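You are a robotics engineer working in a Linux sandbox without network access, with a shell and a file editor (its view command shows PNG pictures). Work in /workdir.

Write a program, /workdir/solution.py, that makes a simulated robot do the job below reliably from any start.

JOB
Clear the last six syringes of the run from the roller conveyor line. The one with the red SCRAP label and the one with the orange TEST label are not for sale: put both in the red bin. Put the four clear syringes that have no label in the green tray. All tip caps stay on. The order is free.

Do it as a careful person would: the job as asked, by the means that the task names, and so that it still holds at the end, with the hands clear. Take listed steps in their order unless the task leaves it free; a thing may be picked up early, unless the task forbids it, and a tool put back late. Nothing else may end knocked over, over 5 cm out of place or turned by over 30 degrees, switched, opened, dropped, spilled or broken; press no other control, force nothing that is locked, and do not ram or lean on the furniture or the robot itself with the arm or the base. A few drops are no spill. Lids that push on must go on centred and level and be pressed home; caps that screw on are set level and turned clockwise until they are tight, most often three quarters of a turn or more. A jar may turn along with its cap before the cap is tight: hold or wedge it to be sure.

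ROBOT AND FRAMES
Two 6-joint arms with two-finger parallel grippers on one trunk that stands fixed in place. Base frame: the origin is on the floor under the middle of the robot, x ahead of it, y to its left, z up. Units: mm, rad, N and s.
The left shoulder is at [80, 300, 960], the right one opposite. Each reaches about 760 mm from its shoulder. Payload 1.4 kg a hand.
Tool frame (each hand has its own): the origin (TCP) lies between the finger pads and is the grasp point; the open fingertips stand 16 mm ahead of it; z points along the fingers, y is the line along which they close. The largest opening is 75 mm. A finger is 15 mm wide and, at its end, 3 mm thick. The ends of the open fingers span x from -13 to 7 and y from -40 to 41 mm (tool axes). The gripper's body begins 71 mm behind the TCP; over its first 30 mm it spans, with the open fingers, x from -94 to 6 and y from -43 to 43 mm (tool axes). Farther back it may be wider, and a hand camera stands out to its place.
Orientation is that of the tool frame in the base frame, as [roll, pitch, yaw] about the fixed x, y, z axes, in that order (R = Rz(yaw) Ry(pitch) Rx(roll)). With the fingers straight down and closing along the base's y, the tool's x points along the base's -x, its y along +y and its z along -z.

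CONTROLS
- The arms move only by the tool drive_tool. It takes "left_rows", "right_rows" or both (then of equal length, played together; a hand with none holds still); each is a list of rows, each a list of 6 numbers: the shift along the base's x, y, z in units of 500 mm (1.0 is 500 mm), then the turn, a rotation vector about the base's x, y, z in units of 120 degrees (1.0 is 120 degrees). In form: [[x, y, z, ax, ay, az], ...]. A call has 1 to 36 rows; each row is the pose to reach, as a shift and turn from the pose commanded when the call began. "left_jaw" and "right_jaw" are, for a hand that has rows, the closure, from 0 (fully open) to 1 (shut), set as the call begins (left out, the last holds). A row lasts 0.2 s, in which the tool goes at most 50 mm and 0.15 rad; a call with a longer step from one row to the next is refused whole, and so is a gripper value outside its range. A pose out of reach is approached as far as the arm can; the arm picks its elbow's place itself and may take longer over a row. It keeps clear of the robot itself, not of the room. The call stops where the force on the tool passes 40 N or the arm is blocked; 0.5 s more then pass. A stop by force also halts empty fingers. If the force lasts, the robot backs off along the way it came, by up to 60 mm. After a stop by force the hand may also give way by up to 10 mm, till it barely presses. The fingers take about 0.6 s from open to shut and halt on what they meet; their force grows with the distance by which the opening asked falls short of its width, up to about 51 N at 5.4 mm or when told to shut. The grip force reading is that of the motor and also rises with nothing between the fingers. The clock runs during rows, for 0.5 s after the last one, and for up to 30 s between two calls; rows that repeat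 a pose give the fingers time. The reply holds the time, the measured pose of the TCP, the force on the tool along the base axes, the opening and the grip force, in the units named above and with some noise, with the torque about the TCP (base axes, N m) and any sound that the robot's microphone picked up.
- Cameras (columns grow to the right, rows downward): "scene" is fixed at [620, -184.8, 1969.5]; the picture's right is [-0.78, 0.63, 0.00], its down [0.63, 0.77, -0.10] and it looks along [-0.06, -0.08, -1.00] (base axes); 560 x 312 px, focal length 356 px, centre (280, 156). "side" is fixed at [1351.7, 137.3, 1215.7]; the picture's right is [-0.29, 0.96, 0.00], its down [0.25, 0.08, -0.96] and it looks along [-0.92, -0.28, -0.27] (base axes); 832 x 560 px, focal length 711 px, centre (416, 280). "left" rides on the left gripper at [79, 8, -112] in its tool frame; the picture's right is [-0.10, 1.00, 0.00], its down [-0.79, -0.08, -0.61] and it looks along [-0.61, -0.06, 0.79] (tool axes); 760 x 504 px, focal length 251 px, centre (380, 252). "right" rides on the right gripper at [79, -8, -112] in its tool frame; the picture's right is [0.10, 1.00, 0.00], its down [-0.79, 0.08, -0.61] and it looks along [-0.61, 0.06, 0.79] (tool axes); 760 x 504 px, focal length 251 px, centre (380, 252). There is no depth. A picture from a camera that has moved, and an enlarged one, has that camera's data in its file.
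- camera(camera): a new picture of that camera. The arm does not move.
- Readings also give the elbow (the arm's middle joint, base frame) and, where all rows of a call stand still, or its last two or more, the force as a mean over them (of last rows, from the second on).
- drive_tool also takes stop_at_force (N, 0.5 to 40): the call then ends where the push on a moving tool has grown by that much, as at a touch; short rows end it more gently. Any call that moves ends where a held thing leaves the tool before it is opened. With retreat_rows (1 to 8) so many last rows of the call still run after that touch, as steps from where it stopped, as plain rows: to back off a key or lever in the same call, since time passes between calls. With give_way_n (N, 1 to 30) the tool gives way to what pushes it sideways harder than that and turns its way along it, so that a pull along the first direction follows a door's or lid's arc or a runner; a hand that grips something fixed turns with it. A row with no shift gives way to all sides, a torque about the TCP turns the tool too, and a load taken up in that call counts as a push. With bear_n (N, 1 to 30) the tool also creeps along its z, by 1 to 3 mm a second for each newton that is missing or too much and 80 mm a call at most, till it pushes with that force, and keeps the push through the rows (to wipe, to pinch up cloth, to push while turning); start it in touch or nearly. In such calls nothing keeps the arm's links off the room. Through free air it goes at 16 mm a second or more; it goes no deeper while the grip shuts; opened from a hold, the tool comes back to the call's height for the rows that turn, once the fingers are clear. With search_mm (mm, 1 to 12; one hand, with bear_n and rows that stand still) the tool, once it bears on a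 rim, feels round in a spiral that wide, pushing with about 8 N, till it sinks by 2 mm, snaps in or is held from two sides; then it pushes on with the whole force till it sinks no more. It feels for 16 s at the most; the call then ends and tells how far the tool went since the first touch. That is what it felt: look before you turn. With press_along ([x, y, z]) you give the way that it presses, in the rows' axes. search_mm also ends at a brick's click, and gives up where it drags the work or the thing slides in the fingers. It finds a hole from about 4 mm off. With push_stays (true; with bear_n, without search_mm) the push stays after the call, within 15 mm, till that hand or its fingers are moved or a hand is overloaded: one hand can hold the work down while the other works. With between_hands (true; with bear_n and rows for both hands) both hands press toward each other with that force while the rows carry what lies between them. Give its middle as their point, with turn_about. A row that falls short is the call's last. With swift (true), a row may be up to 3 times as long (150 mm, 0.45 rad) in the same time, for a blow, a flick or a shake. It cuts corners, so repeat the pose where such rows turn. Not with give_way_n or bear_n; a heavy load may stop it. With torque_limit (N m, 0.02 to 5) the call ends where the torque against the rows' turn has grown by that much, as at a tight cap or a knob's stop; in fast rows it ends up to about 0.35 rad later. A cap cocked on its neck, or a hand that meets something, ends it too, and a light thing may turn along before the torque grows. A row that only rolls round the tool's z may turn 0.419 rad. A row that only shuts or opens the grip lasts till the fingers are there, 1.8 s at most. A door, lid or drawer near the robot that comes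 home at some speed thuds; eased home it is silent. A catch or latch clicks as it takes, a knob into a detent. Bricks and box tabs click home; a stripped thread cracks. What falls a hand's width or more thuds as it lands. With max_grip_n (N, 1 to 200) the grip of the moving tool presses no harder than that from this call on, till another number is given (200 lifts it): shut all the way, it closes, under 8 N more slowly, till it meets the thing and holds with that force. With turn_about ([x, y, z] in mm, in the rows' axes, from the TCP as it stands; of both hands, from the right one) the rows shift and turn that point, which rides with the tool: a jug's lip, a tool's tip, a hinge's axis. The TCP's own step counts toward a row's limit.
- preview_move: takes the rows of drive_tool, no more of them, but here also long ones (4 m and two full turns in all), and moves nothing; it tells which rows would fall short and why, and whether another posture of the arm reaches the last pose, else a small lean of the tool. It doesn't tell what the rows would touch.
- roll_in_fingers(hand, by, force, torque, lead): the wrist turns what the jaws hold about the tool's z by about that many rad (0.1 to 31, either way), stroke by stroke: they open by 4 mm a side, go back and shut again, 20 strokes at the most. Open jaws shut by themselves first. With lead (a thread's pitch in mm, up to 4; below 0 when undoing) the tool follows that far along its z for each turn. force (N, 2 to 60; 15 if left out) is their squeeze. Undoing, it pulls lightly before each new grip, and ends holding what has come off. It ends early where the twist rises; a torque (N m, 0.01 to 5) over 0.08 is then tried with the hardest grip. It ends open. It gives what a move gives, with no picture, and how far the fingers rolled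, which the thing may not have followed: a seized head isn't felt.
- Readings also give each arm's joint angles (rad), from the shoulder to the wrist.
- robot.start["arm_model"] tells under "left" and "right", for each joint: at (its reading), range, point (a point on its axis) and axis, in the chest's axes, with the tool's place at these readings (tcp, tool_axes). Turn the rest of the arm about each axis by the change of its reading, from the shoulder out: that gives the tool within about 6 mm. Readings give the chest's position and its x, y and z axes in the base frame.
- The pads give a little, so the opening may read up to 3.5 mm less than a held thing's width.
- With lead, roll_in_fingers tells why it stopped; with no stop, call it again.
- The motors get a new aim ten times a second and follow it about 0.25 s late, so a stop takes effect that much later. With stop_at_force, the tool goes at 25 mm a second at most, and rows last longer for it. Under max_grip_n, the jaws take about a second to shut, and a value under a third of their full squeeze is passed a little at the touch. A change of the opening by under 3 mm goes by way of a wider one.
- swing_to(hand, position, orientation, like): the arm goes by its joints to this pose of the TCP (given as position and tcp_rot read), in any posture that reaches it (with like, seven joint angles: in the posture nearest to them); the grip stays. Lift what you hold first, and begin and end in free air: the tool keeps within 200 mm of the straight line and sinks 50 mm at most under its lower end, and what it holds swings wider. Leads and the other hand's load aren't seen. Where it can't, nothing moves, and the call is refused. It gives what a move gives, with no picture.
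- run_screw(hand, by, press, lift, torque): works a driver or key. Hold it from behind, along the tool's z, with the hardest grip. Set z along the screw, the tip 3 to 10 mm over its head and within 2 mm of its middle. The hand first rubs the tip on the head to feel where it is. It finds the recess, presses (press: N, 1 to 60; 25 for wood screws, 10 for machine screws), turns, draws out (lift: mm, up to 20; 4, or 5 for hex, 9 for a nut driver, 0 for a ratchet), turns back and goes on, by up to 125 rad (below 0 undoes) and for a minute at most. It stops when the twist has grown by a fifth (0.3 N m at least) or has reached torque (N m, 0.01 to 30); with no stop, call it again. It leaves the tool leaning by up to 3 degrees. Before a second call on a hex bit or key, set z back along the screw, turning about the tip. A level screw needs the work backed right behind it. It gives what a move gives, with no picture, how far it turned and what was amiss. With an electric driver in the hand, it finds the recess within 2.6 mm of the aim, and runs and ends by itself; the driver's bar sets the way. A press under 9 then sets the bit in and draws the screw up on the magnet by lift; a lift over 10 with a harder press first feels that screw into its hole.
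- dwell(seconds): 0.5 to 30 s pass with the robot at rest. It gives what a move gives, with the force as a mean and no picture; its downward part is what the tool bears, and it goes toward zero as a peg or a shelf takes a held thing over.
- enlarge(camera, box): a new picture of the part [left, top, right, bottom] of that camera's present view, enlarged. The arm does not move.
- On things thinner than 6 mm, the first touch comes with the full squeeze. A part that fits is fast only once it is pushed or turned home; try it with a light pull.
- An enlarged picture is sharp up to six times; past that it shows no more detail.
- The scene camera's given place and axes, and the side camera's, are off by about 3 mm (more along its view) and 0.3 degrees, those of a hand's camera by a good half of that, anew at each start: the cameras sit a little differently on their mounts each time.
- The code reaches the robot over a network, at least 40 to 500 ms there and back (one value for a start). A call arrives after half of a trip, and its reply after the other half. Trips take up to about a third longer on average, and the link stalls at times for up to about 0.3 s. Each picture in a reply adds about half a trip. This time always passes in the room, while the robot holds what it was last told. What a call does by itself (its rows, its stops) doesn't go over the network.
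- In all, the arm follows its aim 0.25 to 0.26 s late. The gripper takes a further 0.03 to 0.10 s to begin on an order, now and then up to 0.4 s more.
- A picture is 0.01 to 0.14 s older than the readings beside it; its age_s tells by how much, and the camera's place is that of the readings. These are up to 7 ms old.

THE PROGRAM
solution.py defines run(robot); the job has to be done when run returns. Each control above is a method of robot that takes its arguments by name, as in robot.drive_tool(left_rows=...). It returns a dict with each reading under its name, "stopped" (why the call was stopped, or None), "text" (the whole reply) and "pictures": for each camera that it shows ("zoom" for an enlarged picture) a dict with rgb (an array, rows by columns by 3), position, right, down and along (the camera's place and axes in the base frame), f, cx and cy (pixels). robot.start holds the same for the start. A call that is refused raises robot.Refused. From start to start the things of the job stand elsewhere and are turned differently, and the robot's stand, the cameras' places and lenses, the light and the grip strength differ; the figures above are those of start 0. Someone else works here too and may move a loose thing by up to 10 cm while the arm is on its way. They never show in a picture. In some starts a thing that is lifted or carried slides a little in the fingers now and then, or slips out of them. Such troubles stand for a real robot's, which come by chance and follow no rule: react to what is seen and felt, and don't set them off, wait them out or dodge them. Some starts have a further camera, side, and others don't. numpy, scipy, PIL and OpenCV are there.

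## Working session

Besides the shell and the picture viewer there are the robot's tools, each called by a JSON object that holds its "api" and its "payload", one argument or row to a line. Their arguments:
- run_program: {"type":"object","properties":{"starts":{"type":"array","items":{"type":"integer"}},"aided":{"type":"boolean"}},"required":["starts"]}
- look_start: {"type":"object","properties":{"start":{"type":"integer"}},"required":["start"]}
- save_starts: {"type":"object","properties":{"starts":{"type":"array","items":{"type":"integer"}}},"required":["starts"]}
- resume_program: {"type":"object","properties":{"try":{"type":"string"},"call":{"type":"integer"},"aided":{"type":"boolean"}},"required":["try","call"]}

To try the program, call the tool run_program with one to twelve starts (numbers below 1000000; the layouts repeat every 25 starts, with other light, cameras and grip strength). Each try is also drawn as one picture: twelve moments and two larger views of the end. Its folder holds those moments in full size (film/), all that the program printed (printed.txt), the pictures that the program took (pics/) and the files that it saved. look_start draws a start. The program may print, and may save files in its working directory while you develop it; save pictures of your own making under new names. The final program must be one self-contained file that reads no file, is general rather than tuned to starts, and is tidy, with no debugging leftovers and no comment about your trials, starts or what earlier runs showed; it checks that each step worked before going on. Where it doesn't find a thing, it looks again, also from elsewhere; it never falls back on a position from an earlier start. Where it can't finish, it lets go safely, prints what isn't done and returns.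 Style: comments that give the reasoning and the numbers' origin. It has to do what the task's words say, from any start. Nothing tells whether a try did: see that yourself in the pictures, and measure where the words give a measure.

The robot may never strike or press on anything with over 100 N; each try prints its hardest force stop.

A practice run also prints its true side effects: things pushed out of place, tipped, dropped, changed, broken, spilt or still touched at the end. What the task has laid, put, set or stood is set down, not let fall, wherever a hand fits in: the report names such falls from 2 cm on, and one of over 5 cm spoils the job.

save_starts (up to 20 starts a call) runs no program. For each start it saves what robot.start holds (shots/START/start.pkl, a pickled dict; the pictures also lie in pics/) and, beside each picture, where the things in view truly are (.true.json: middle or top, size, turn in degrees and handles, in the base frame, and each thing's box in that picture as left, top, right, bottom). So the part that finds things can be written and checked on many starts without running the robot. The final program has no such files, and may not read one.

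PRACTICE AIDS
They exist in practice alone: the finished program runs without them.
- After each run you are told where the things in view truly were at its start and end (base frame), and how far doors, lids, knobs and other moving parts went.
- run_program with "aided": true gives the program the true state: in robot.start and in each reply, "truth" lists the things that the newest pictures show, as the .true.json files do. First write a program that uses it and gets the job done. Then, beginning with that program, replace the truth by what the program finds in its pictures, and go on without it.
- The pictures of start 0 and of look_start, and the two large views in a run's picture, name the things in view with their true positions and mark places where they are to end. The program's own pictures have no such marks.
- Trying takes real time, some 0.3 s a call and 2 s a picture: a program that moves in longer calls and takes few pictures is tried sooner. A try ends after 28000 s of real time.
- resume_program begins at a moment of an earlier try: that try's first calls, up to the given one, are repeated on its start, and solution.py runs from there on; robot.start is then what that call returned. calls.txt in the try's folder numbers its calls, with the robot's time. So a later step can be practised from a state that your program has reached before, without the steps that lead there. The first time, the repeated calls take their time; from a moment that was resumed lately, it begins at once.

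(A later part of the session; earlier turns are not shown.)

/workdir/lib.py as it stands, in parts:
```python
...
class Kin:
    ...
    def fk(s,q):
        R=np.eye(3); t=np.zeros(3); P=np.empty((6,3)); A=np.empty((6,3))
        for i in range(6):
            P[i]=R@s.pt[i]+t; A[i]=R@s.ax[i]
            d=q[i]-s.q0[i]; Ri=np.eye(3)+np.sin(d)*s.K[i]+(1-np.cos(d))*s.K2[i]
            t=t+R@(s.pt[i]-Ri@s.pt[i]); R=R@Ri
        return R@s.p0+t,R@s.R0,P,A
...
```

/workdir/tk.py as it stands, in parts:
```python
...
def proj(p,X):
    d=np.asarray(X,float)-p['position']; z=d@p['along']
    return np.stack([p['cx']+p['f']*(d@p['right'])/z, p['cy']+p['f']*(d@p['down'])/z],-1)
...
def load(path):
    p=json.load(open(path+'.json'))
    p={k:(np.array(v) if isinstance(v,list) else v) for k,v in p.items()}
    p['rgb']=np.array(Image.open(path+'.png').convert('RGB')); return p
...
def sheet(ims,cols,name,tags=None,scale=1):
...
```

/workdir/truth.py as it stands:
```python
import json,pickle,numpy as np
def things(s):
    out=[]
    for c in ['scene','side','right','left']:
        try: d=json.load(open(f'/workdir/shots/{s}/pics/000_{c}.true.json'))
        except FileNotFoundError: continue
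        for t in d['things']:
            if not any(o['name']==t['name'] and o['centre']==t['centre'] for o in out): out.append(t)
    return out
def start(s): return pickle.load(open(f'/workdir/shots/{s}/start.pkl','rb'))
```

View /workdir/view/a.png

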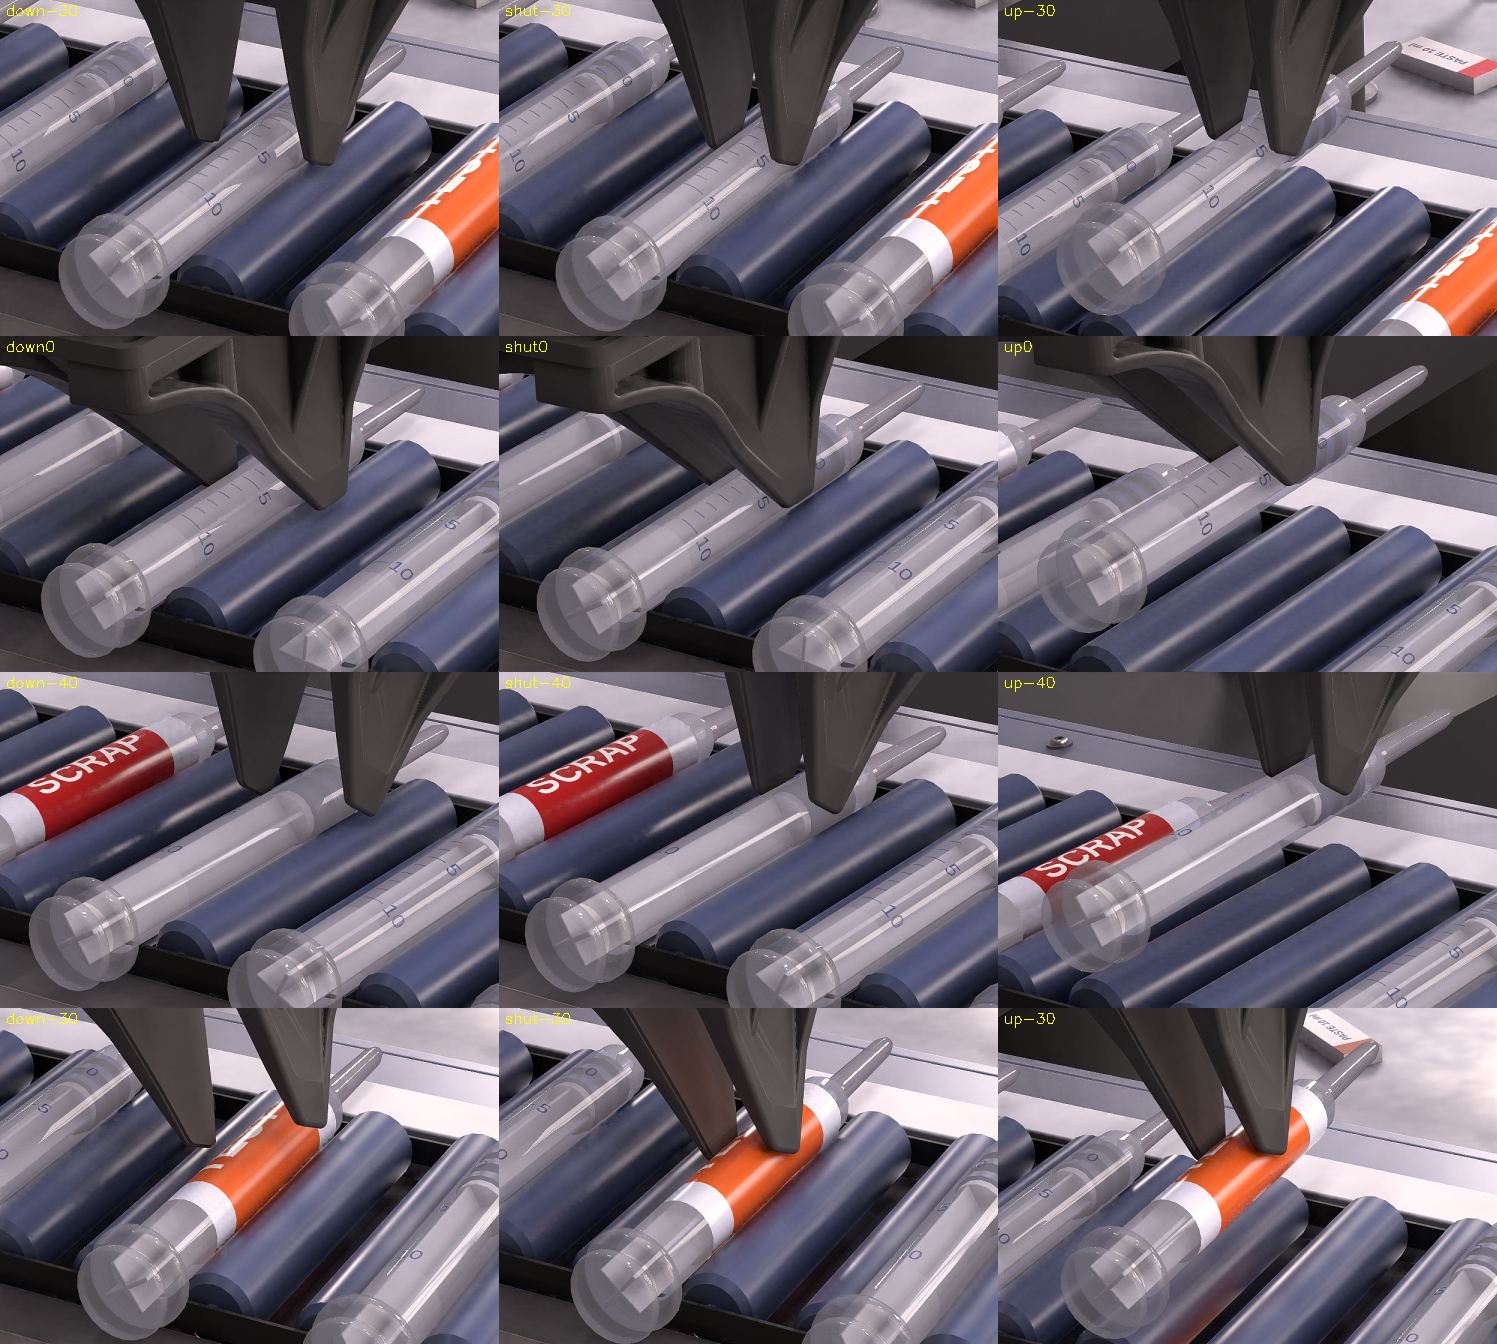

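```bash
cd /workdir; python3 -c "
from tk import *
d='runs/003_start14/pics/'
# cross-section of the conveyor: side camera rectified on the top plane, and hand camera
p=load(d+'009_zoom')
L=pickle.load(open('runs/005_start14/log.pkl','rb'))
D={(l['cam'],l['tag']):l for l in L}
ims=[]
for k in [('right','a0'),('right','h25'),('right','tray2'),('right','bin')]:
    p=D[k]['pic']; im=cv2.resize(p['rgb'][:260,150:610],None,fx=2,fy=2,interpolation=cv2.INTER_CUBIC)
    def line(a,b,c=(255,255,0)):
        P=np.linspace(a,b,40); P=P[(P-p['position'])@p['along']>10]
        if len(P)>1: cv2.polylines(im,[((proj(p,P)-[150,0])*2).astype(np.int32)],False,c,1)
    for x,y in [(521,-568),(458,-563),(394,-567),(331,-566),(267,-567),(204,-563)]: line([x,y-65,890],[x,y+85,890])
    for c,s,yaw in (([606,-355],[142,176,20],-85),([605,-140],[125,185,75],-179)):
        a=np.radians(yaw); R=np.array([[np.cos(a),-np.sin(a)],[np.sin(a),np.cos(a)]])
        Q=np.array([[1,1],[1,-1],[-1,-1],[-1,1],[1,1]])*s[:2]/2@R.T+c
        for z in (860,860+s[2]):
            for i in range(4): line(np.r_[Q[i],z],np.r_[Q[i+1],z],(0,255,255))
    ims.append(im)
sheet(ims,2,'a')
"
```

```text
(no output)
```

View /workdir/view/a.png

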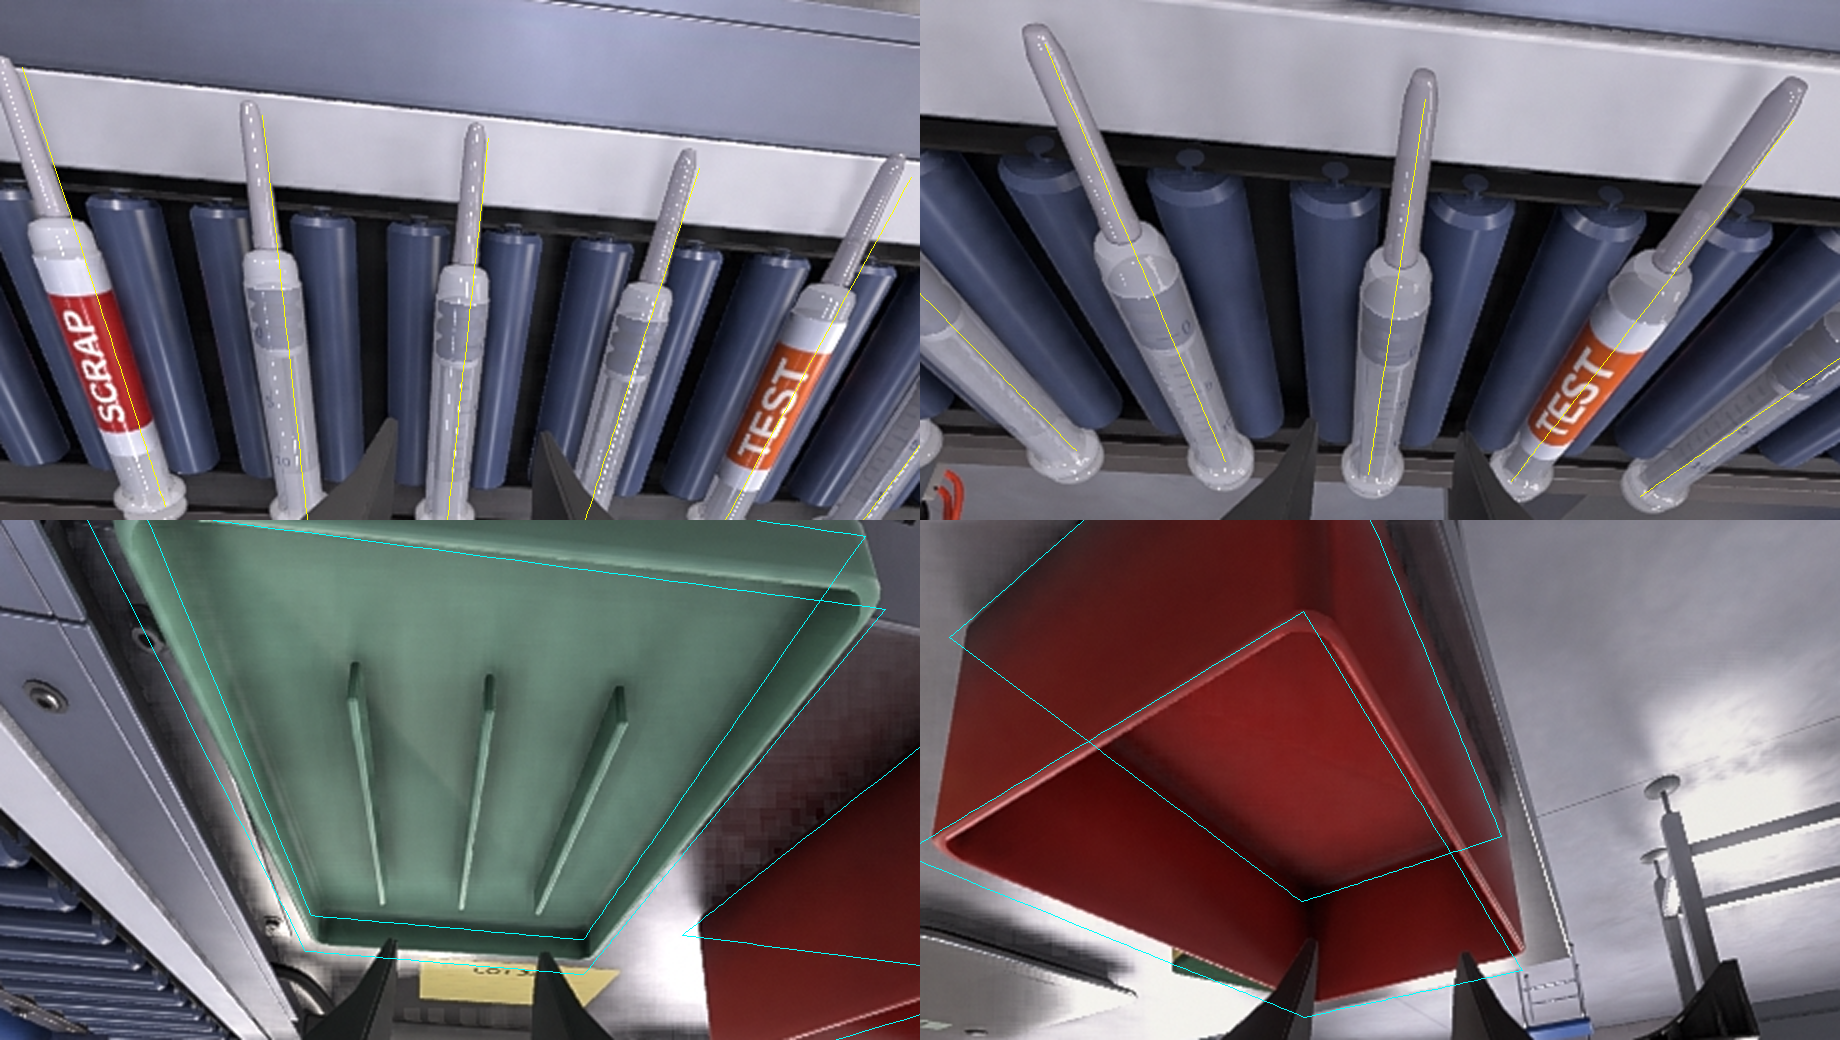

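```bash
cd /workdir; python3 -c "
from tk import *
from truth import *
from scipy.spatial.transform import Rotation as Rot
st=start(0); ims=[]
L=pickle.load(open('runs/005_start14/log.pkl','rb'))
l=[l for l in L if l['tag']=='bin' and l['cam']=='right'][0]
for p,P,R in ((st['pictures']['left'],np.array(st['left_position']),Rot.from_euler('xyz',st['left_tcp_rot']).as_matrix()),(l['pic'],l['p'],l['R'])):
    res=.2
    Y,Z=np.meshgrid(np.arange(-80,80,res),np.arange(-90,30,res))
    X=6+(16-Z)*0.085
    W=P+np.stack([X,Y,Z],-1)@R.T
    q=(proj(p,W)-.5).astype(np.float32); im=cv2.remap(p['rgb'],q[...,0],q[...,1],cv2.INTER_CUBIC); im=(255*(im/255.)**0.6).astype(np.uint8)
    for x in range(-80,80,10): u=int((x+80)/res); cv2.line(im,(u,0),(u,im.shape[0]),(90,90,0)); cv2.putText(im,str(x),(u-8,20),0,.4,(255,255,0))
    for z in range(-90,30,10): v=int((z+90)/res); cv2.line(im,(0,v),(im.shape[1],v),(90,90,0)); cv2.putText(im,str(z),(10,v+4),0,.4,(255,255,0))
    ims.append(im)
    print(R.T@(p['position']-P), R.T@p['right'],R.T@p['down'],R.T@p['along'])
sheet(ims,2,'a')
"
```

```text
[  79.34070452    7.80053944 -112.85102654] [-9.67354166e-02  9.95284386e-01 -9.38502748e-04] [-0.78666587 -0.0770653  -0.61252137] [-0.60970757 -0.05850324  0.79043149]
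[  79.296956     -7.59855917 -112.42506245] [9.76272455e-02 9.95294057e-01 3.34290306e-04] [-0.78717852  0.07749592 -0.61177015] [-0.60888105  0.05948044  0.7910295 ]
```

View /workdir/view/a.png

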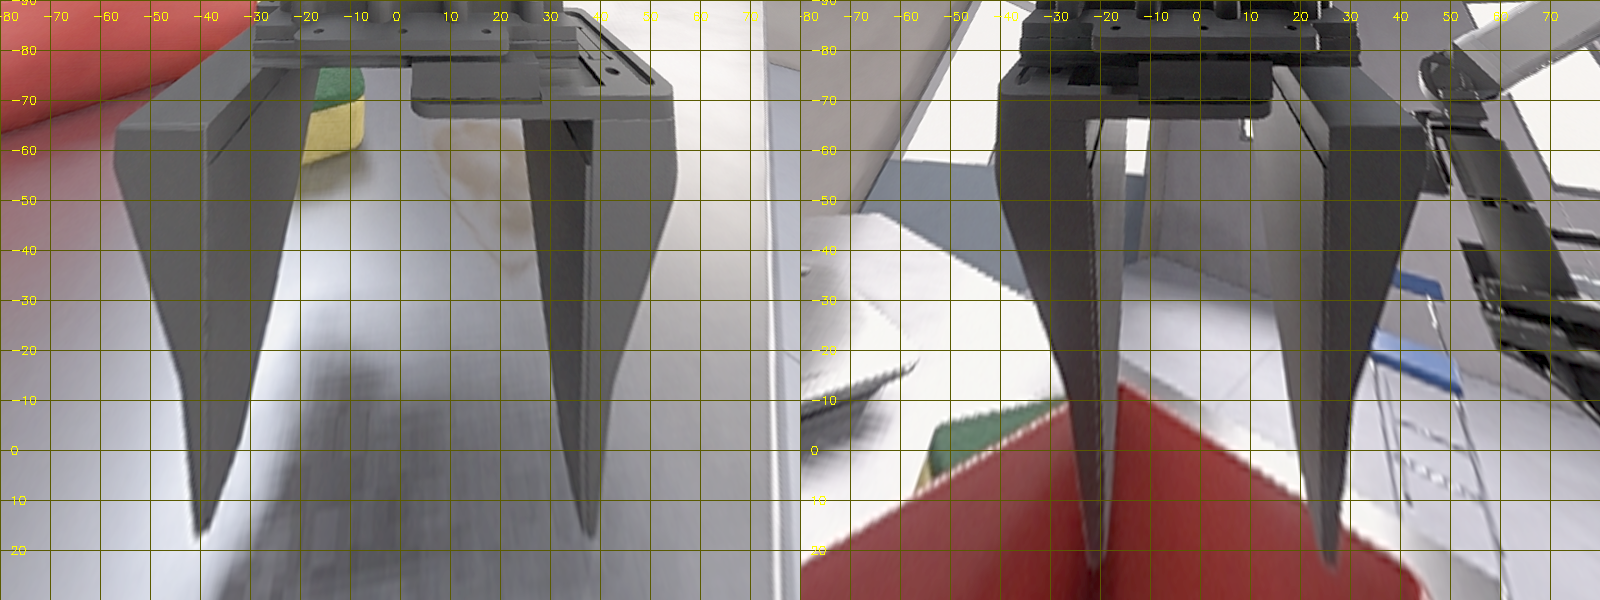

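```bash
mkdir -p /workdir/src; cd /workdir; cat > src/a_geometry.py <<'E'
import itertools
from dataclasses import dataclass

import cv2
import numpy as np
from scipy.spatial.transform import Rotation

DEG = np.pi / 180
UP = np.array([0.0, 0.0, 1.0])

# Sizes of the cell's fixed parts and of the goods (mm), measured in enlarged pictures.
TABLE_Z = 860.0
ROLLER_Z, ROLLER_R, ROLLER_HALF, PITCH = 879.0, 10.5, 47.5, 31.75
VALLEY_Z = 890.3        # axis of a barrel that rests on two rollers
BARREL_R, FLANGE_R, HALF_LENGTH = 9.0, 13.5, 75.0
LYING = 11.0            # a syringe on a flat floor: its middle above that floor
WALL = 2.5              # walls and floors of tray and bin
TRAY_SIZE, BIN_SIZE = (176.0, 142.0, 20.0), (185.0, 125.0, 75.0)
LANE, RIB_HALF, RIB_TOP = 34.0, 50.0, 16.0


# ---------------------------------------------------------------- poses

def pose(R, p):
    """4 x 4 poses from rotations and places; like most helpers here it takes batches."""
    R, p = np.asarray(R, float), np.asarray(p, float)
    T = np.zeros(np.broadcast_shapes(R.shape[:-2], p.shape[:-1]) + (4, 4))
    T[..., :3, :3], T[..., :3, 3], T[..., 3, 3] = R, p, 1.0
    return T


def turn(vector):
    """Rotation matrices from rotation vectors."""
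    vector = np.asarray(vector, float)
    return Rotation.from_rotvec(vector.reshape(-1, 3)).as_matrix().reshape(vector.shape + (3,))


def about(axis, angle):
    return turn(np.multiply.outer(angle, np.eye(3)[axis]))


def turn_of(R):
    return Rotation.from_matrix(R).as_rotvec()


def level(x, y, z, heading):
    return pose(about(2, heading), np.stack(np.broadcast_arrays(x, y, z), -1))


def heading_of(T):
    return np.arctan2(T[..., 1, 0], T[..., 0, 0])


def shifted(T, shift):
    return pose(T[..., :3, :3], T[..., :3, 3] + shift)


def carry(T, points):
    """Points given in the frame T, in T's parent frame."""
    return points @ np.swapaxes(T[..., :3, :3], -1, -2) + T[..., None, :3, 3]


def place_in(T, point):
    """A point of the parent frame, in the frame T."""
    return (point - T[:3, 3]) @ T[:3, :3]


def unit(v):
    return v / np.linalg.norm(v, axis=-1, keepdims=True)


def wrap(angle):
    return (angle + np.pi) % (2 * np.pi) - np.pi


def grid(*axes):
    """Every combination of the given values, one flat array per axis."""
    return [a.ravel() for a in np.meshgrid(*axes, indexing="ij")]


def polyline(corners, spacing):
    corners = np.asarray(corners, float)
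    parts = [np.linspace(a, b, int(np.ceil(np.linalg.norm(b - a) / spacing)) or 1, endpoint=False)
             for a, b in zip(corners, corners[1:])]
    return np.concatenate(parts + [corners[-1:]])


def tool_turn(heading, pitch, roll):
    """Fingers down with the tool's x (the camera's side) at this heading; then rolled about that
    level line and pitched about the closing line. A negative pitch lowers the camera."""
    return about(2, heading) @ about(0, np.pi + np.asarray(roll)) @ about(1, pitch)
E
cat > src/b_arm.py <<'E'


# ---------------------------------------------------------------- reach and clearance

class Reach:
    """Closed-form inverse kinematics of the right arm, from the robot's own arm model.

    The first joint swings an upright plane, the next three pitch within it, and the last two
    axes cross in the wrist point, which is fixed in the tool frame."""

    def __init__(self, start):
        model = start["arm_model"]["right"]
        real = [i for i, axis in enumerate(model["axis"]) if np.any(axis)]
        at, self.limits, point, axis = (np.array(model[key], float)[real]
                                        for key in ("at", "range", "point", "axis"))
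        chest = pose(np.array(start["chest axes"]).T, start["chest position"])
        point, axis = carry(chest, point), unit(axis) @ chest[:3, :3].T
        tool = chest @ pose(np.array(model["tool_axes"]).T, model["tcp"])
        wrist = point[5] + axis[5] * ((point[4] - point[5]) @ axis[5])
        self.wrist = place_in(tool, wrist)
        self.foot = point[0]
        outward = np.cross(axis[1], UP)
        chain = np.array([point[1], point[2], point[3], wrist]) - self.foot
        chain = chain @ outward + 1j * chain[:, 2]      # the arm's plane as complex numbers
        self.shoulder, self.links = chain[0], np.abs(np.diff(chain))
        self.zero = np.zeros(6)
        self.zero = at - self.joints(tool)[0]

    def joints(self, T):
        """Joint angles (elbow up) for tool poses, and the stretch left in the arm (mm)."""
        x, z = T[..., :3, 0], T[..., :3, 2]
        wrist = T[..., :3, :3] @ self.wrist + T[..., :3, 3] - self.foot
        outward = unit(wrist * [1, 1, 0])
        across = np.cross(UP, outward)
        last = unit(np.sum(z * outward, -1)[..., None] * outward + z[..., 2:] * UP)
        hand = np.sum(last * outward, -1) + 1j * last[..., 2]
        upper, lower, short = self.links
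        span = np.sum(wrist * outward, -1) + 1j * wrist[..., 2] - short * hand - self.shoulder
        bend = np.arccos(np.clip((abs(span) ** 2 - upper ** 2 - lower ** 2) / (2 * upper * lower), -1, 1))
        rise = np.angle(span) + np.arctan2(lower * np.sin(bend), upper + lower * np.cos(bend))
        fifth = np.cross(across, last)
        q = np.stack([np.arctan2(outward[..., 1], outward[..., 0]), -rise, bend,
                      rise - bend - np.angle(hand), -np.arcsin(np.clip(np.sum(z * across, -1), -1, 1)),
                      np.arctan2(np.sum(np.cross(fifth, x) * z, -1), np.sum(fifth * x, -1))], -1)
        middle = self.limits.mean(1)
        return wrap(q + self.zero - middle) + middle, upper + lower - abs(span)

    def slack(self, T):
        """How far poses are from the edge of the workspace, in mm. A joint's spare angle counts
        by a lever of 150 mm, about the distance from the wrist to the fingertips."""
        q, stretch = self.joints(T)
        spare = np.minimum(q - self.limits[:, 0], self.limits[:, 1] - q).min(-1)
        return np.minimum(stretch, 150 * spare)

    def bearing(self, p):
        """Heading from places back to the arm's foot: there the last joint is in mid-range."""
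        return np.arctan2(self.foot[1] - p[..., 1], self.foot[0] - p[..., 0])

    def leaned(self, T, slack):
        """The poses, each leaned outward about its TCP just enough to have that much slack."""
        axis = np.cross(UP, unit((self.foot - T[:, :3, 3]) * [1, 1, 0]))
        leans = np.arange(0, 60, 0.5) * DEG
        tries = pose(turn(axis[:, None] * leans[:, None]) @ T[:, None, :3, :3], T[:, None, :3, 3])
        return tries[np.arange(len(T)), np.minimum(self.slack(tries), slack).argmax(1)]


# A finger's outline in the tool frame, measured in pictures: for some heights z, its edge on
# the camera's side, its sloping back edge, and its thickness.
FINGER_Z = np.array([-55.0, -44.0, -31.0, -12.0, 16.0])
FINGER_FRONT = np.array([12.0, 11.0, 10.0, 8.4, 6.0])
FINGER_BACK = np.array([-92.0, -67.0, -47.0, -29.0, -6.0])
FINGER_THICK = np.array([19.0, 15.5, 11.0, 5.5, 2.5])
TIP = np.array([0.0, 0.0, 16.0])


def hand_points(opening):
    """Points on the fingers, the gripper's body, the camera and its rod, in the tool frame."""
    points = []
    for z in (16, 13, 10, 6, 2, -3, -9, -16, -24, -33, -44, -55):
        front, back, thick = (np.interp(z, FINGER_Z, v) for v in (FINGER_FRONT, FINGER_BACK, FINGER_THICK))
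        for side in (-1, 1):
            y = side * (opening / 2 + thick)
            points.append(polyline([[back, y, z], [front, y, z]], 6 if z > 0 else 16))
    points.append(polyline([[8, -45, -66], [8, 45, -66], [-94, 45, -66], [-94, -45, -66], [8, -45, -66]], 13))
    points.append(polyline([[-14, -5, -114], [72, -8, -114]], 11))
    points.append(np.array([(x, y, z) for y in (-19, -8, 3)
                            for x, z in ((71, -120), (89, -106), (102, -123), (84, -137))]))
    return np.concatenate(points)


def block(T, x, y, half_x, half_y, top):
    """An upright obstacle, placed in the frame T: middle, heading, half sizes and top height."""
    return [*carry(T, np.array([[x, y, 0.0]]))[0, :2], heading_of(T), half_x, half_y, top]


def box_blocks(T, size):
    x, y, top = size[0] / 2, size[1] / 2, TABLE_Z + size[2]
    return ([block(T, 0, 0, x, y, TABLE_Z + WALL)]
            + [block(T, s * (x - WALL / 2), 0, WALL / 2, y, top) for s in (-1, 1)]
            + [block(T, 0, s * (y - WALL / 2), x, WALL / 2, top) for s in (-1, 1)])


def lift_needed(points, margin, blocks):
    """How far each set of points must rise to stay `margin` clear of all blocks and the table.
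    Blocks reach down to the floor, so a pose that is clear can also be left straight upward."""
    points = points.astype(np.float32)
    ground = np.full(points.shape[:-1], TABLE_Z, np.float32)
    for x, y, heading, half_x, half_y, top in np.float32(blocks):
        dx, dy, c, s = points[..., 0] - x, points[..., 1] - y, np.cos(heading), np.sin(heading)
        over = (abs(c * dx + s * dy) < half_x + margin) & (abs(c * dy - s * dx) < half_y + margin)
        ground[over] = np.maximum(ground[over], top)
    return (ground + margin - points[..., 2]).max(-1)
E
cat > t_reach.py <<'E'
exec(open('src/a_geometry.py').read()+open('src/b_arm.py').read())
from truth import *; from kin import Kin
for s in (0,1,7):
    st=start(s); r=Reach(st); K=Kin(st); rng=np.random.default_rng(0); print(r.wrist,r.links,r.shoulder,r.zero.round(3))
    worst=0
    for i in range(300):
        q=rng.uniform([-1.3,-.3,.5,-.5,.6,-2],[.7,1.3,2.3,1.5,2.5,2]); p,R,_,_=K.fk(q)
        qq,sl=r.joints(pose(R,p)); worst=max(worst,np.abs(qq-q).max())
    print(worst)
print(len(hand_points(30)))
E
python3 t_reach.py
```

```text
[-4.39679897e+01 -1.31707298e-02 -1.66374300e+02] [263.99231963 252.2413227   73.91178971] (19.999870401259706+40.89999999999998j) [-0.     1.571  0.24  -0.24   1.571  0.   ]
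3.1421997673670905
[-4.39172160e+01  1.87159384e-02 -1.66302100e+02] [264.01943103 252.25278844  74.04280195] (19.96246369658256+40.89999999999998j) [ 0.     1.571  0.24  -0.24   1.571  0.   ]
3.141647820264549
[-4.40111612e+01 -1.43866565e-02 -1.66225300e+02] [264.01686898 252.18187444  74.04267508] (19.962464494892725+40.89999999999998j) [-0.     1.57   0.241 -0.24   1.571 -0.   ]
3.1426845620677124
166
```

```bash
cd /workdir; cat > t_reach.py <<'E'
exec(open('src/a_geometry.py').read()+open('src/b_arm.py').read())
from truth import *; from kin import Kin
st=start(1); r=Reach(st); K=Kin(st); rng=np.random.default_rng(0)
E=[]
for i in range(1000):
    q=rng.uniform([-1.3,-.3,.5,-.5,.6,-2],[.7,1.3,2.3,1.5,2.5,2]); p,R,_,_=K.fk(q)
    qq,sl=r.joints(pose(R,p)); e=np.abs(qq-q).max()
    if e>0.02: print(q.round(2),qq.round(2),p.round())
    else: E.append(e)
print(len(E),max(E))
E
python3 t_reach.py | tail -6
```

```text
[ 0.6  -0.25  0.62 -0.44  1.87 -1.12] [-2.54 -0.21  0.64 -0.36  1.28  2.02] [  99. -378. 1688.]
999 0.0008165362756499261
```

```bash
cd /workdir; cat > src/c_vision.py <<'E'


# ---------------------------------------------------------------- pictures

LIGHT, BLUE, GREEN, RED = range(4)      # the channels of View.features


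class View:
    """A picture with its camera. `correction` takes the camera from its given place to its real one."""

    def __init__(self, picture, correction=np.eye(4)):
        axes = np.column_stack([picture[key] for key in ("right", "down", "along")])
        self.camera = correction @ pose(Rotation.from_matrix(axes).as_matrix(), picture["position"])
        self.eye = self.camera[:3, 3]
        self.f = picture["f"]
        self.centre = np.array([picture["cx"], picture["cy"]]) - 0.5    # arrays index pixel middles
        self.rgb = picture["rgb"]
        self.size = np.array(self.rgb.shape[1::-1])
        # Logarithms turn contrasts into differences that do not depend on the exposure; the
        # offset keeps the grain of black parts small. Barrels and both labels are light in the
        # red channel, where the rollers are dark.
        r, g, b = cv2.split(np.log(cv2.GaussianBlur(np.float32(self.rgb), (0, 0), 0.7) + 25))
        self.features = cv2.merge([r, b, np.minimum(g - r, g - b), r - np.maximum(g, b)])

    def depth(self, points):
        return (points - self.eye) @ self.camera[:3, 2]

    def pixels(self, points):
        local = (points - self.eye) @ self.camera[:3, :3]
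        return self.centre + self.f * local[..., :2] / np.maximum(local[..., 2:], 1.0)

    def shows(self, points, border=0):
        px = self.pixels(points)
        return (self.depth(points) > 15) & np.all((px >= border) & (px <= self.size - 1 - border), -1)

    def on_plane(self, px, z):
        rays = np.insert((px - self.centre) / self.f, 2, 1.0, -1) @ self.camera[:3, :3].T
        return self.eye + rays * (z - self.eye[2]) / rays[..., 2:]


def sample(image, px):
    px = np.float32(px)
    return cv2.remap(image, px[..., 0], px[..., 1], cv2.INTER_LINEAR, borderMode=cv2.BORDER_REPLICATE)


@dataclass
class Edges:
    """Points at which a model expects an edge, with the edge's normal in the picture. A step has
    `gain` x `channel` higher on the inner side; a ridge is a thin light line of that half width."""
    points: np.ndarray
    normals: np.ndarray
    channel: np.ndarray
    gain: np.ndarray
    ridge: np.ndarray

    @staticmethod
    def along(view, corners, spacing, channel, gain, ridge=0.0):
        """Edges along a line that runs clockwise round its thing in the picture, `spacing` px apart."""
        fine = polyline(corners, 0.5)
        steps = np.diff(view.pixels(fine), axis=0)
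        length = np.linalg.norm(steps, axis=1) * view.shows(fine[1:], 3)
        marks = np.flatnonzero(np.diff(np.cumsum(length) // spacing, prepend=0))
        normals = steps[marks] @ [[0, -1], [1, 0]] / length[marks, None]
        same = np.ones(len(marks))
        return Edges(fine[marks], normals, np.full(len(marks), channel), gain * same,
                     ridge * view.f / view.depth(fine[marks]))

    @staticmethod
    def joined(parts):
        return Edges(*(np.concatenate(v) for v in zip(*(vars(part).values() for part in parts))))

    def only(self, chosen):
        return Edges(*(v[chosen] for v in vars(self).values()))


def silhouette(view, points):
    """The closed, clockwise line of those points of a convex solid that bound it in the picture."""
    points = points[view.depth(points) > 15]
    if len(points) < 3:
        return points[:0]
    order = cv2.convexHull(np.float32(view.pixels(points)), returnPoints=False).ravel()
    return points[np.append(order, order[0])]


def painted(view, things):
    """A picture of which thing (1, 2, ...; each a list of convex solids) covers each pixel."""
    image = np.zeros(view.size[::-1], np.uint8)
    for number, solids in enumerate(things, 1):
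        for solid in solids:
            line = silhouette(view, solid)
            if len(line):
                cv2.fillConvexPoly(image, np.int32(np.round(view.pixels(line) * 4)), number, shift=2)
    return image


def look_up(image, px):
    px = np.clip(np.round(px).astype(int), 0, np.array(image.shape[1::-1]) - 1)
    return image[px[..., 1], px[..., 0]]


def outlines(view, things, spacing=6):
    """The visible outlines of things, each given as (convex solids, channel, gain)."""
    things = sorted(things, key=lambda thing: -np.linalg.norm(thing[0][0].mean(0) - view.eye))
    owner = painted(view, [thing[0] for thing in things])
    parts = []
    for number, (solids, channel, gain) in enumerate(things, 1):
        for solid in solids:
            line = silhouette(view, solid)
            if len(line):
                edges = Edges.along(view, line, spacing, channel, gain)
                px, out = view.pixels(edges.points), 2.5 * edges.normals
                parts.append(edges.only((look_up(owner, px - out) == number) & (look_up(owner, px + out) < number)))
    return Edges.joined(parts) if parts else None


def revolved(T, profile):
    """A convex solid of revolution about T's x axis, from (x, radius) pairs."""
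    angles = np.arange(24) * 15 * DEG
    return carry(T, np.array([(x, r * np.cos(a), r * np.sin(a)) for x, r in profile for a in angles]))


# Barrel with its shoulder, tip cap, and flange with the plunger's disc; x points to the cap.
SYRINGE_PARTS = (((-66, BARREL_R), (30, BARREL_R), (34.5, 7.5), (37.5, 4.5)),
                 ((37.5, 4.2), (72, 3.1), (HALF_LENGTH, 1.8)),
                 ((-HALF_LENGTH, 12), (-68, FLANGE_R), (-65.5, FLANGE_R)))


def syringe_solids(T):
    return [revolved(T, part) for part in SYRINGE_PARTS]


def roller_solid(line, number):
    profile = ((-ROLLER_HALF, 9), (1.5 - ROLLER_HALF, ROLLER_R), (ROLLER_HALF - 1.5, ROLLER_R), (ROLLER_HALF, 9))
    return revolved(line @ level(0, number * PITCH, 0, 0), profile)


def hand_solids(T, opening):
    """Both fingers in convex slices, and the gripper's body."""
    solids = [np.array(list(itertools.product((-94, 12), (-46, 46), (-58, -100))), float)]
    for side, i in itertools.product((-1, 1), range(len(FINGER_Z) - 1)):
        solids.append(np.array([(x[k], side * (opening / 2 + out * FINGER_THICK[k]), FINGER_Z[k])
                                for k in (i, i + 1) for x in (FINGER_FRONT, FINGER_BACK) for out in (0, 1)]))
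    return [carry(T, solid) for solid in solids]


def rounded(size, inset, z):
    """A closed line `inset` mm inside a box's outer wall; the corners have a radius of 8 mm."""
    angles = np.linspace(0, np.pi / 2, 5)
    arcs = [np.c_[sx * (size[0] / 2 - 8) + (8 - inset) * np.cos(angles + k * np.pi / 2),
                  sy * (size[1] / 2 - 8) + (8 - inset) * np.sin(angles + k * np.pi / 2), np.full(5, z)]
            for k, (sx, sy) in enumerate(((1, 1), (-1, 1), (-1, -1), (1, -1)))]
    return np.concatenate(arcs + [arcs[0][:1]])


def box_edges(view, T, size, channel, gain, spacing=6):
    """A box's outline against the table, and the light tops of its rim and of the tray's ribs.
    The outline's foot is left out, since the steel table mirrors the wall there."""
    solid = carry(T, np.concatenate([polyline(rounded(size, 0, z), 12) for z in (0, size[2] - 0.5)]))
    line = silhouette(view, solid)
    if not len(line):
        return None
    outline = Edges.along(view, line, spacing, channel, gain)
    parts = [outline.only(place_in(T, outline.points)[:, 2] > 0.3 * size[2])]
    ridges = [rounded(size, WALL / 2, size[2])]
    if size == TRAY_SIZE:
        ridges += [np.array([[-RIB_HALF, y, RIB_TOP], [RIB_HALF, y, RIB_TOP]]) for y in (-LANE, 0, LANE)]
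    parts += [Edges.along(view, carry(T, ridge), spacing, LIGHT, 6.0, WALL / 2) for ridge in ridges]
    return Edges.joined(parts)


def responses(view, edges, reach):
    """How much the picture looks like each edge, 0 to 1, at offsets of -reach to reach px along
    its normal. Values saturate, so that a glint counts no more than a plain clear edge."""
    pad = 8
    offsets = np.arange(-reach - pad, reach + pad + 1)
    px = view.pixels(edges.points)[:, None] + offsets[:, None] * edges.normals[:, None]
    sideways = edges.normals[:, None] @ [[0, 1], [-1, 0]]
    profile = sum(sample(view.features, px + k * sideways) for k in (-1.5, 0, 1.5)) / 3
    profile = profile[np.arange(len(px)), :, edges.channel] * edges.gain[:, None]
    at = np.arange(pad, len(offsets) - pad)[None]
    width = np.clip(np.round(edges.ridge + 1.5).astype(int), 2, pad)[:, None]

    def read(shift):
        return np.take_along_axis(profile, np.broadcast_to(at + shift, (len(px), at.size)), 1)

    above_both = read(0) - (read(-width) + read(width)) / 2 - abs(read(-width) - read(width)) / 3
    return np.tanh(np.maximum(np.where(edges.ridge[:, None] > 0, above_both, read(-1) - read(1)), 0))


@dataclass
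class Fit:
    move: np.ndarray    # takes the model from where it was expected to where the picture shows it
    support: float      # the share of the model's edges that are then found in place
    count: int          # how many edges were in view


def twists(shifts=(), turns=()):
    """The ways in which a model may be off, as one standard deviation each: shifts in mm and
    rotation vectors in rad."""
    return np.array([[*v, 0, 0, 0] for v in shifts] + [[0, 0, 0, *v] for v in turns], float)


def fit_edges(view, edges_at, freedom, pivot):
    """Move a model until its edges lie on those of the picture.

    edges_at(move) gives the edges of the moved model, and `freedom` the twists (about `pivot`)
    that are allowed. A random search over the whole freedom comes first, so that the least
    squares that follow do not settle on a neighbouring roller or rib."""
    def motion(amounts):
        twist = amounts @ freedom
        R = turn(twist[3:])
        return pose(R, pivot + twist[:3] - R @ pivot)

    amounts, random = np.zeros(len(freedom)), np.random.default_rng(0)
    for stage in range(3):
        edges = edges_at(motion(amounts))
        if edges is None or len(edges.points) < 20:
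            return Fit(np.eye(4), 0.0, 0)
        rows, px = np.arange(len(edges.points)), view.pixels(edges.points)
        slope = np.stack([np.sum((view.pixels(carry(motion(0.01 * one), edges.points)) - px) * edges.normals, 1) / 0.01
                          for one in np.eye(len(freedom))], 1)
        reach = int(np.clip(2.5 * np.median(np.linalg.norm(slope, axis=1)) + 6, 8, 60)) if stage == 0 else 8
        response, offsets = responses(view, edges, reach), np.arange(-reach, reach + 1)
        step = np.zeros(len(freedom))
        if stage == 0:
            tries = random.normal(size=(3000, len(freedom)))
            for blur in reach / np.array([7, 10, 14, 20, 28]):
                soft = cv2.GaussianBlur(np.pad(response, ((0, 0), (1, 1))), (int(3 * blur) * 2 + 3, 1), blur)
                soft -= soft.mean(1, keepdims=True)
                soft[:, [0, -1]] = 0
                reached = np.clip(np.round(tries @ slope.T).astype(int) + reach + 1, 0, 2 * reach + 2)
                score = soft[rows, reached].mean(1)
                best = tries[np.argsort(-score * np.exp(-np.sum(tries ** 2, 1) / 80))[:30]]
                jitter = blur * np.linalg.cholesky(np.linalg.inv(slope.T @ slope / len(rows) + blur ** 2 * np.eye(len(step))))
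                tries = np.concatenate([best, np.repeat(best, 40, 0) + 0.5 * random.normal(size=(1200, len(step))) @ jitter.T])
            step = tries[0]
        for window in (3.0, 2.0, 1.5, 1.5):
            weight = response ** 3 * np.exp(-0.5 * ((offsets - (slope @ step)[:, None]) / window) ** 2)
            peak = np.clip(weight.argmax(1), 2, 2 * reach - 2)
            near = peak[:, None] + np.arange(-2, 3)
            local = np.take_along_axis(response, near, 1) ** 3 + 1e-9
            found = np.sum(local * offsets[near], 1) / local.sum(1)
            # Neighbouring edges share their errors, so each counts as if it were 2 px uncertain.
            trust = response[rows, peak] * np.exp(-0.5 * ((found - slope @ step) / window) ** 2) / 2.0 ** 2
            step = np.linalg.solve(slope.T @ (trust[:, None] * slope) + np.eye(len(step)),
                                   slope.T @ (trust * found) - amounts)
        amounts = amounts + step
    in_place = (response[rows, peak] > 0.25) & (abs(found - slope @ step) < 1.5)
    return Fit(motion(amounts), float(in_place.mean()), len(rows))
E
cat > dv.py <<'E'
import glob,pickle,time,sys
exec(''.join(open(f).read() for f in sorted(glob.glob('/workdir/src/[a-c]_*.py'))))
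from tk import sheet,save,lastrun,load
import truth as TR
def draw(view,edges,k=2,crop=None):
    im=cv2.resize(view.rgb,None,fx=k,fy=k,interpolation=cv2.INTER_CUBIC)
    if edges is not None:
        R=responses(view,edges,2)[:,1:4].max(1)
        for p,n,r,rd in zip((view.pixels(edges.points)+.5)*k-.5,edges.normals,R,edges.ridge):
            cv2.circle(im,tuple(np.int32(np.round(p))),1,((0,255,0) if not rd else (0,255,255)) if r>.25 else (255,0,255),-1)
    return im if crop is None else im[crop[1]*k:crop[3]*k,crop[0]*k:crop[2]*k]
def true_world(T):
    W={'syr':[]}
    ch=[t for t in T if t['name']=='roller chain'][0]; ax=-np.array(ch['axis']); ax=unit(ax); h=np.arctan2(ax[1],ax[0])+np.pi/2
    for t in T:
        if t['name'].endswith('syringe'):
            hh=np.radians(t['yaw'])+np.pi/2; hh=hh if np.cos(hh-h)>0 else hh+np.pi
            W['syr'].append((level(*t['centre'],hh)@level(9.5,0,0,0),t['name']))
        if t['name']=='syringe tray': W['tray']=level(*t['centre'][:2],TABLE_Z,np.radians(t['yaw']+90))
        if t['name']=='reject bin': W['bin']=level(*t['centre'][:2],TABLE_Z,np.radians(t['yaw']+90))
    L=level(*ch['centre'][:2],ROLLER_Z,h)
    ys=np.array([place_in(L,S[:3,3])[1] for S,_ in W['syr']]); ph=np.angle(np.exp(2j*np.pi*ys/PITCH).sum())/2/np.pi*PITCH
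    W['line']=L@level(0,ph+PITCH/2,0,0)
    for i,(S,n) in enumerate(W['syr']):
        l=place_in(W['line'],S[:3,3]); W['syr'][i]=(W['line']@level(l[0],(np.round(l[1]/PITCH-.5)+.5)*PITCH,VALLEY_Z-ROLLER_Z,0),n)
    return W
E
cat > t_fit.py <<'E'
from dv import *
L=pickle.load(open('runs/005_start14/log.pkl','rb')); W=true_world(TR.things(14)); ims=[];tags=[]
for l in L:
    if l['cam']!='right': continue
    v=View(l['pic']); T=pose(l['R'],l['p']); hand=painted(v,[hand_solids(T,l['w']+3)])
    def free(e): return e.only(look_up(hand,v.pixels(e.points))==0)
    if l['tag'].startswith('tray'): f=lambda M: free(box_edges(v,M@W['tray'],TRAY_SIZE,GREEN,10))
    elif l['tag']=='bin': f=lambda M: free(box_edges(v,M@W['bin'],BIN_SIZE,RED,4))
    else:
        k=int(round(place_in(W['line'],l['p'])[1]/PITCH))
        f=lambda M: free(outlines(v,[([roller_solid(M@W['line'],i)],BLUE,4) for i in range(k-5,k+6)]+[(syringe_solids(M@S),LIGHT,4) for S,_ in W['syr']]))
    t=time.time(); F=fit_edges(v,f,twists(6*np.eye(3),3*DEG*np.eye(3)),l['p'])
    C=np.linalg.inv(F.move)
    print(l['tag'],'%.2f %d %.2fs'%(F.support,F.count,time.time()-t),((C@T)[:3,3]-l['p']).round(1),np.degrees(turn_of(C[:3,:3])).round(1))
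    ims.append(draw(v,f(F.move),2,(150,0,610,260))); tags.append(l['tag'])
sheet([ims[i] for i in (0,2,3,5,7,8)],2,'a')
E
python3 t_fit.py
```

```text
h60 0.84 882 0.14s [-1.4 -4.   0.6] [ 1.6 -1.5 -0.6]
h25 0.78 918 0.13s [-1.1 -2.7  0.8] [ 1.5 -1.5 -0.6]
h10 0.72 834 0.11s [-1.1 -4.9  0.5] [ 1.7 -1.6 -0.6]
a0 0.82 809 0.11s [ 0.5 -6.1  0.1] [ 1.1 -1.5 -0.9]
a-15 0.76 863 0.12s [-1.  -4.3  0.2] [ 1.4 -1.6 -1. ]
a-45 0.79 866 0.12s [-1.1 -4.7  0.1] [ 1.7 -1.6 -0.2]
tray 0.94 226 0.02s [ 1.1 -4.7  3.6] [ 1.5 -0.2 -0.2]
tray2 0.86 301 0.03s [ 1.1 -5.5  3.3] [ 2.  -0.3 -0.2]
bin 0.84 187 0.02s [ 2.6 -2.7  4.5] [ 1.6 -0.1 -0.5]
```

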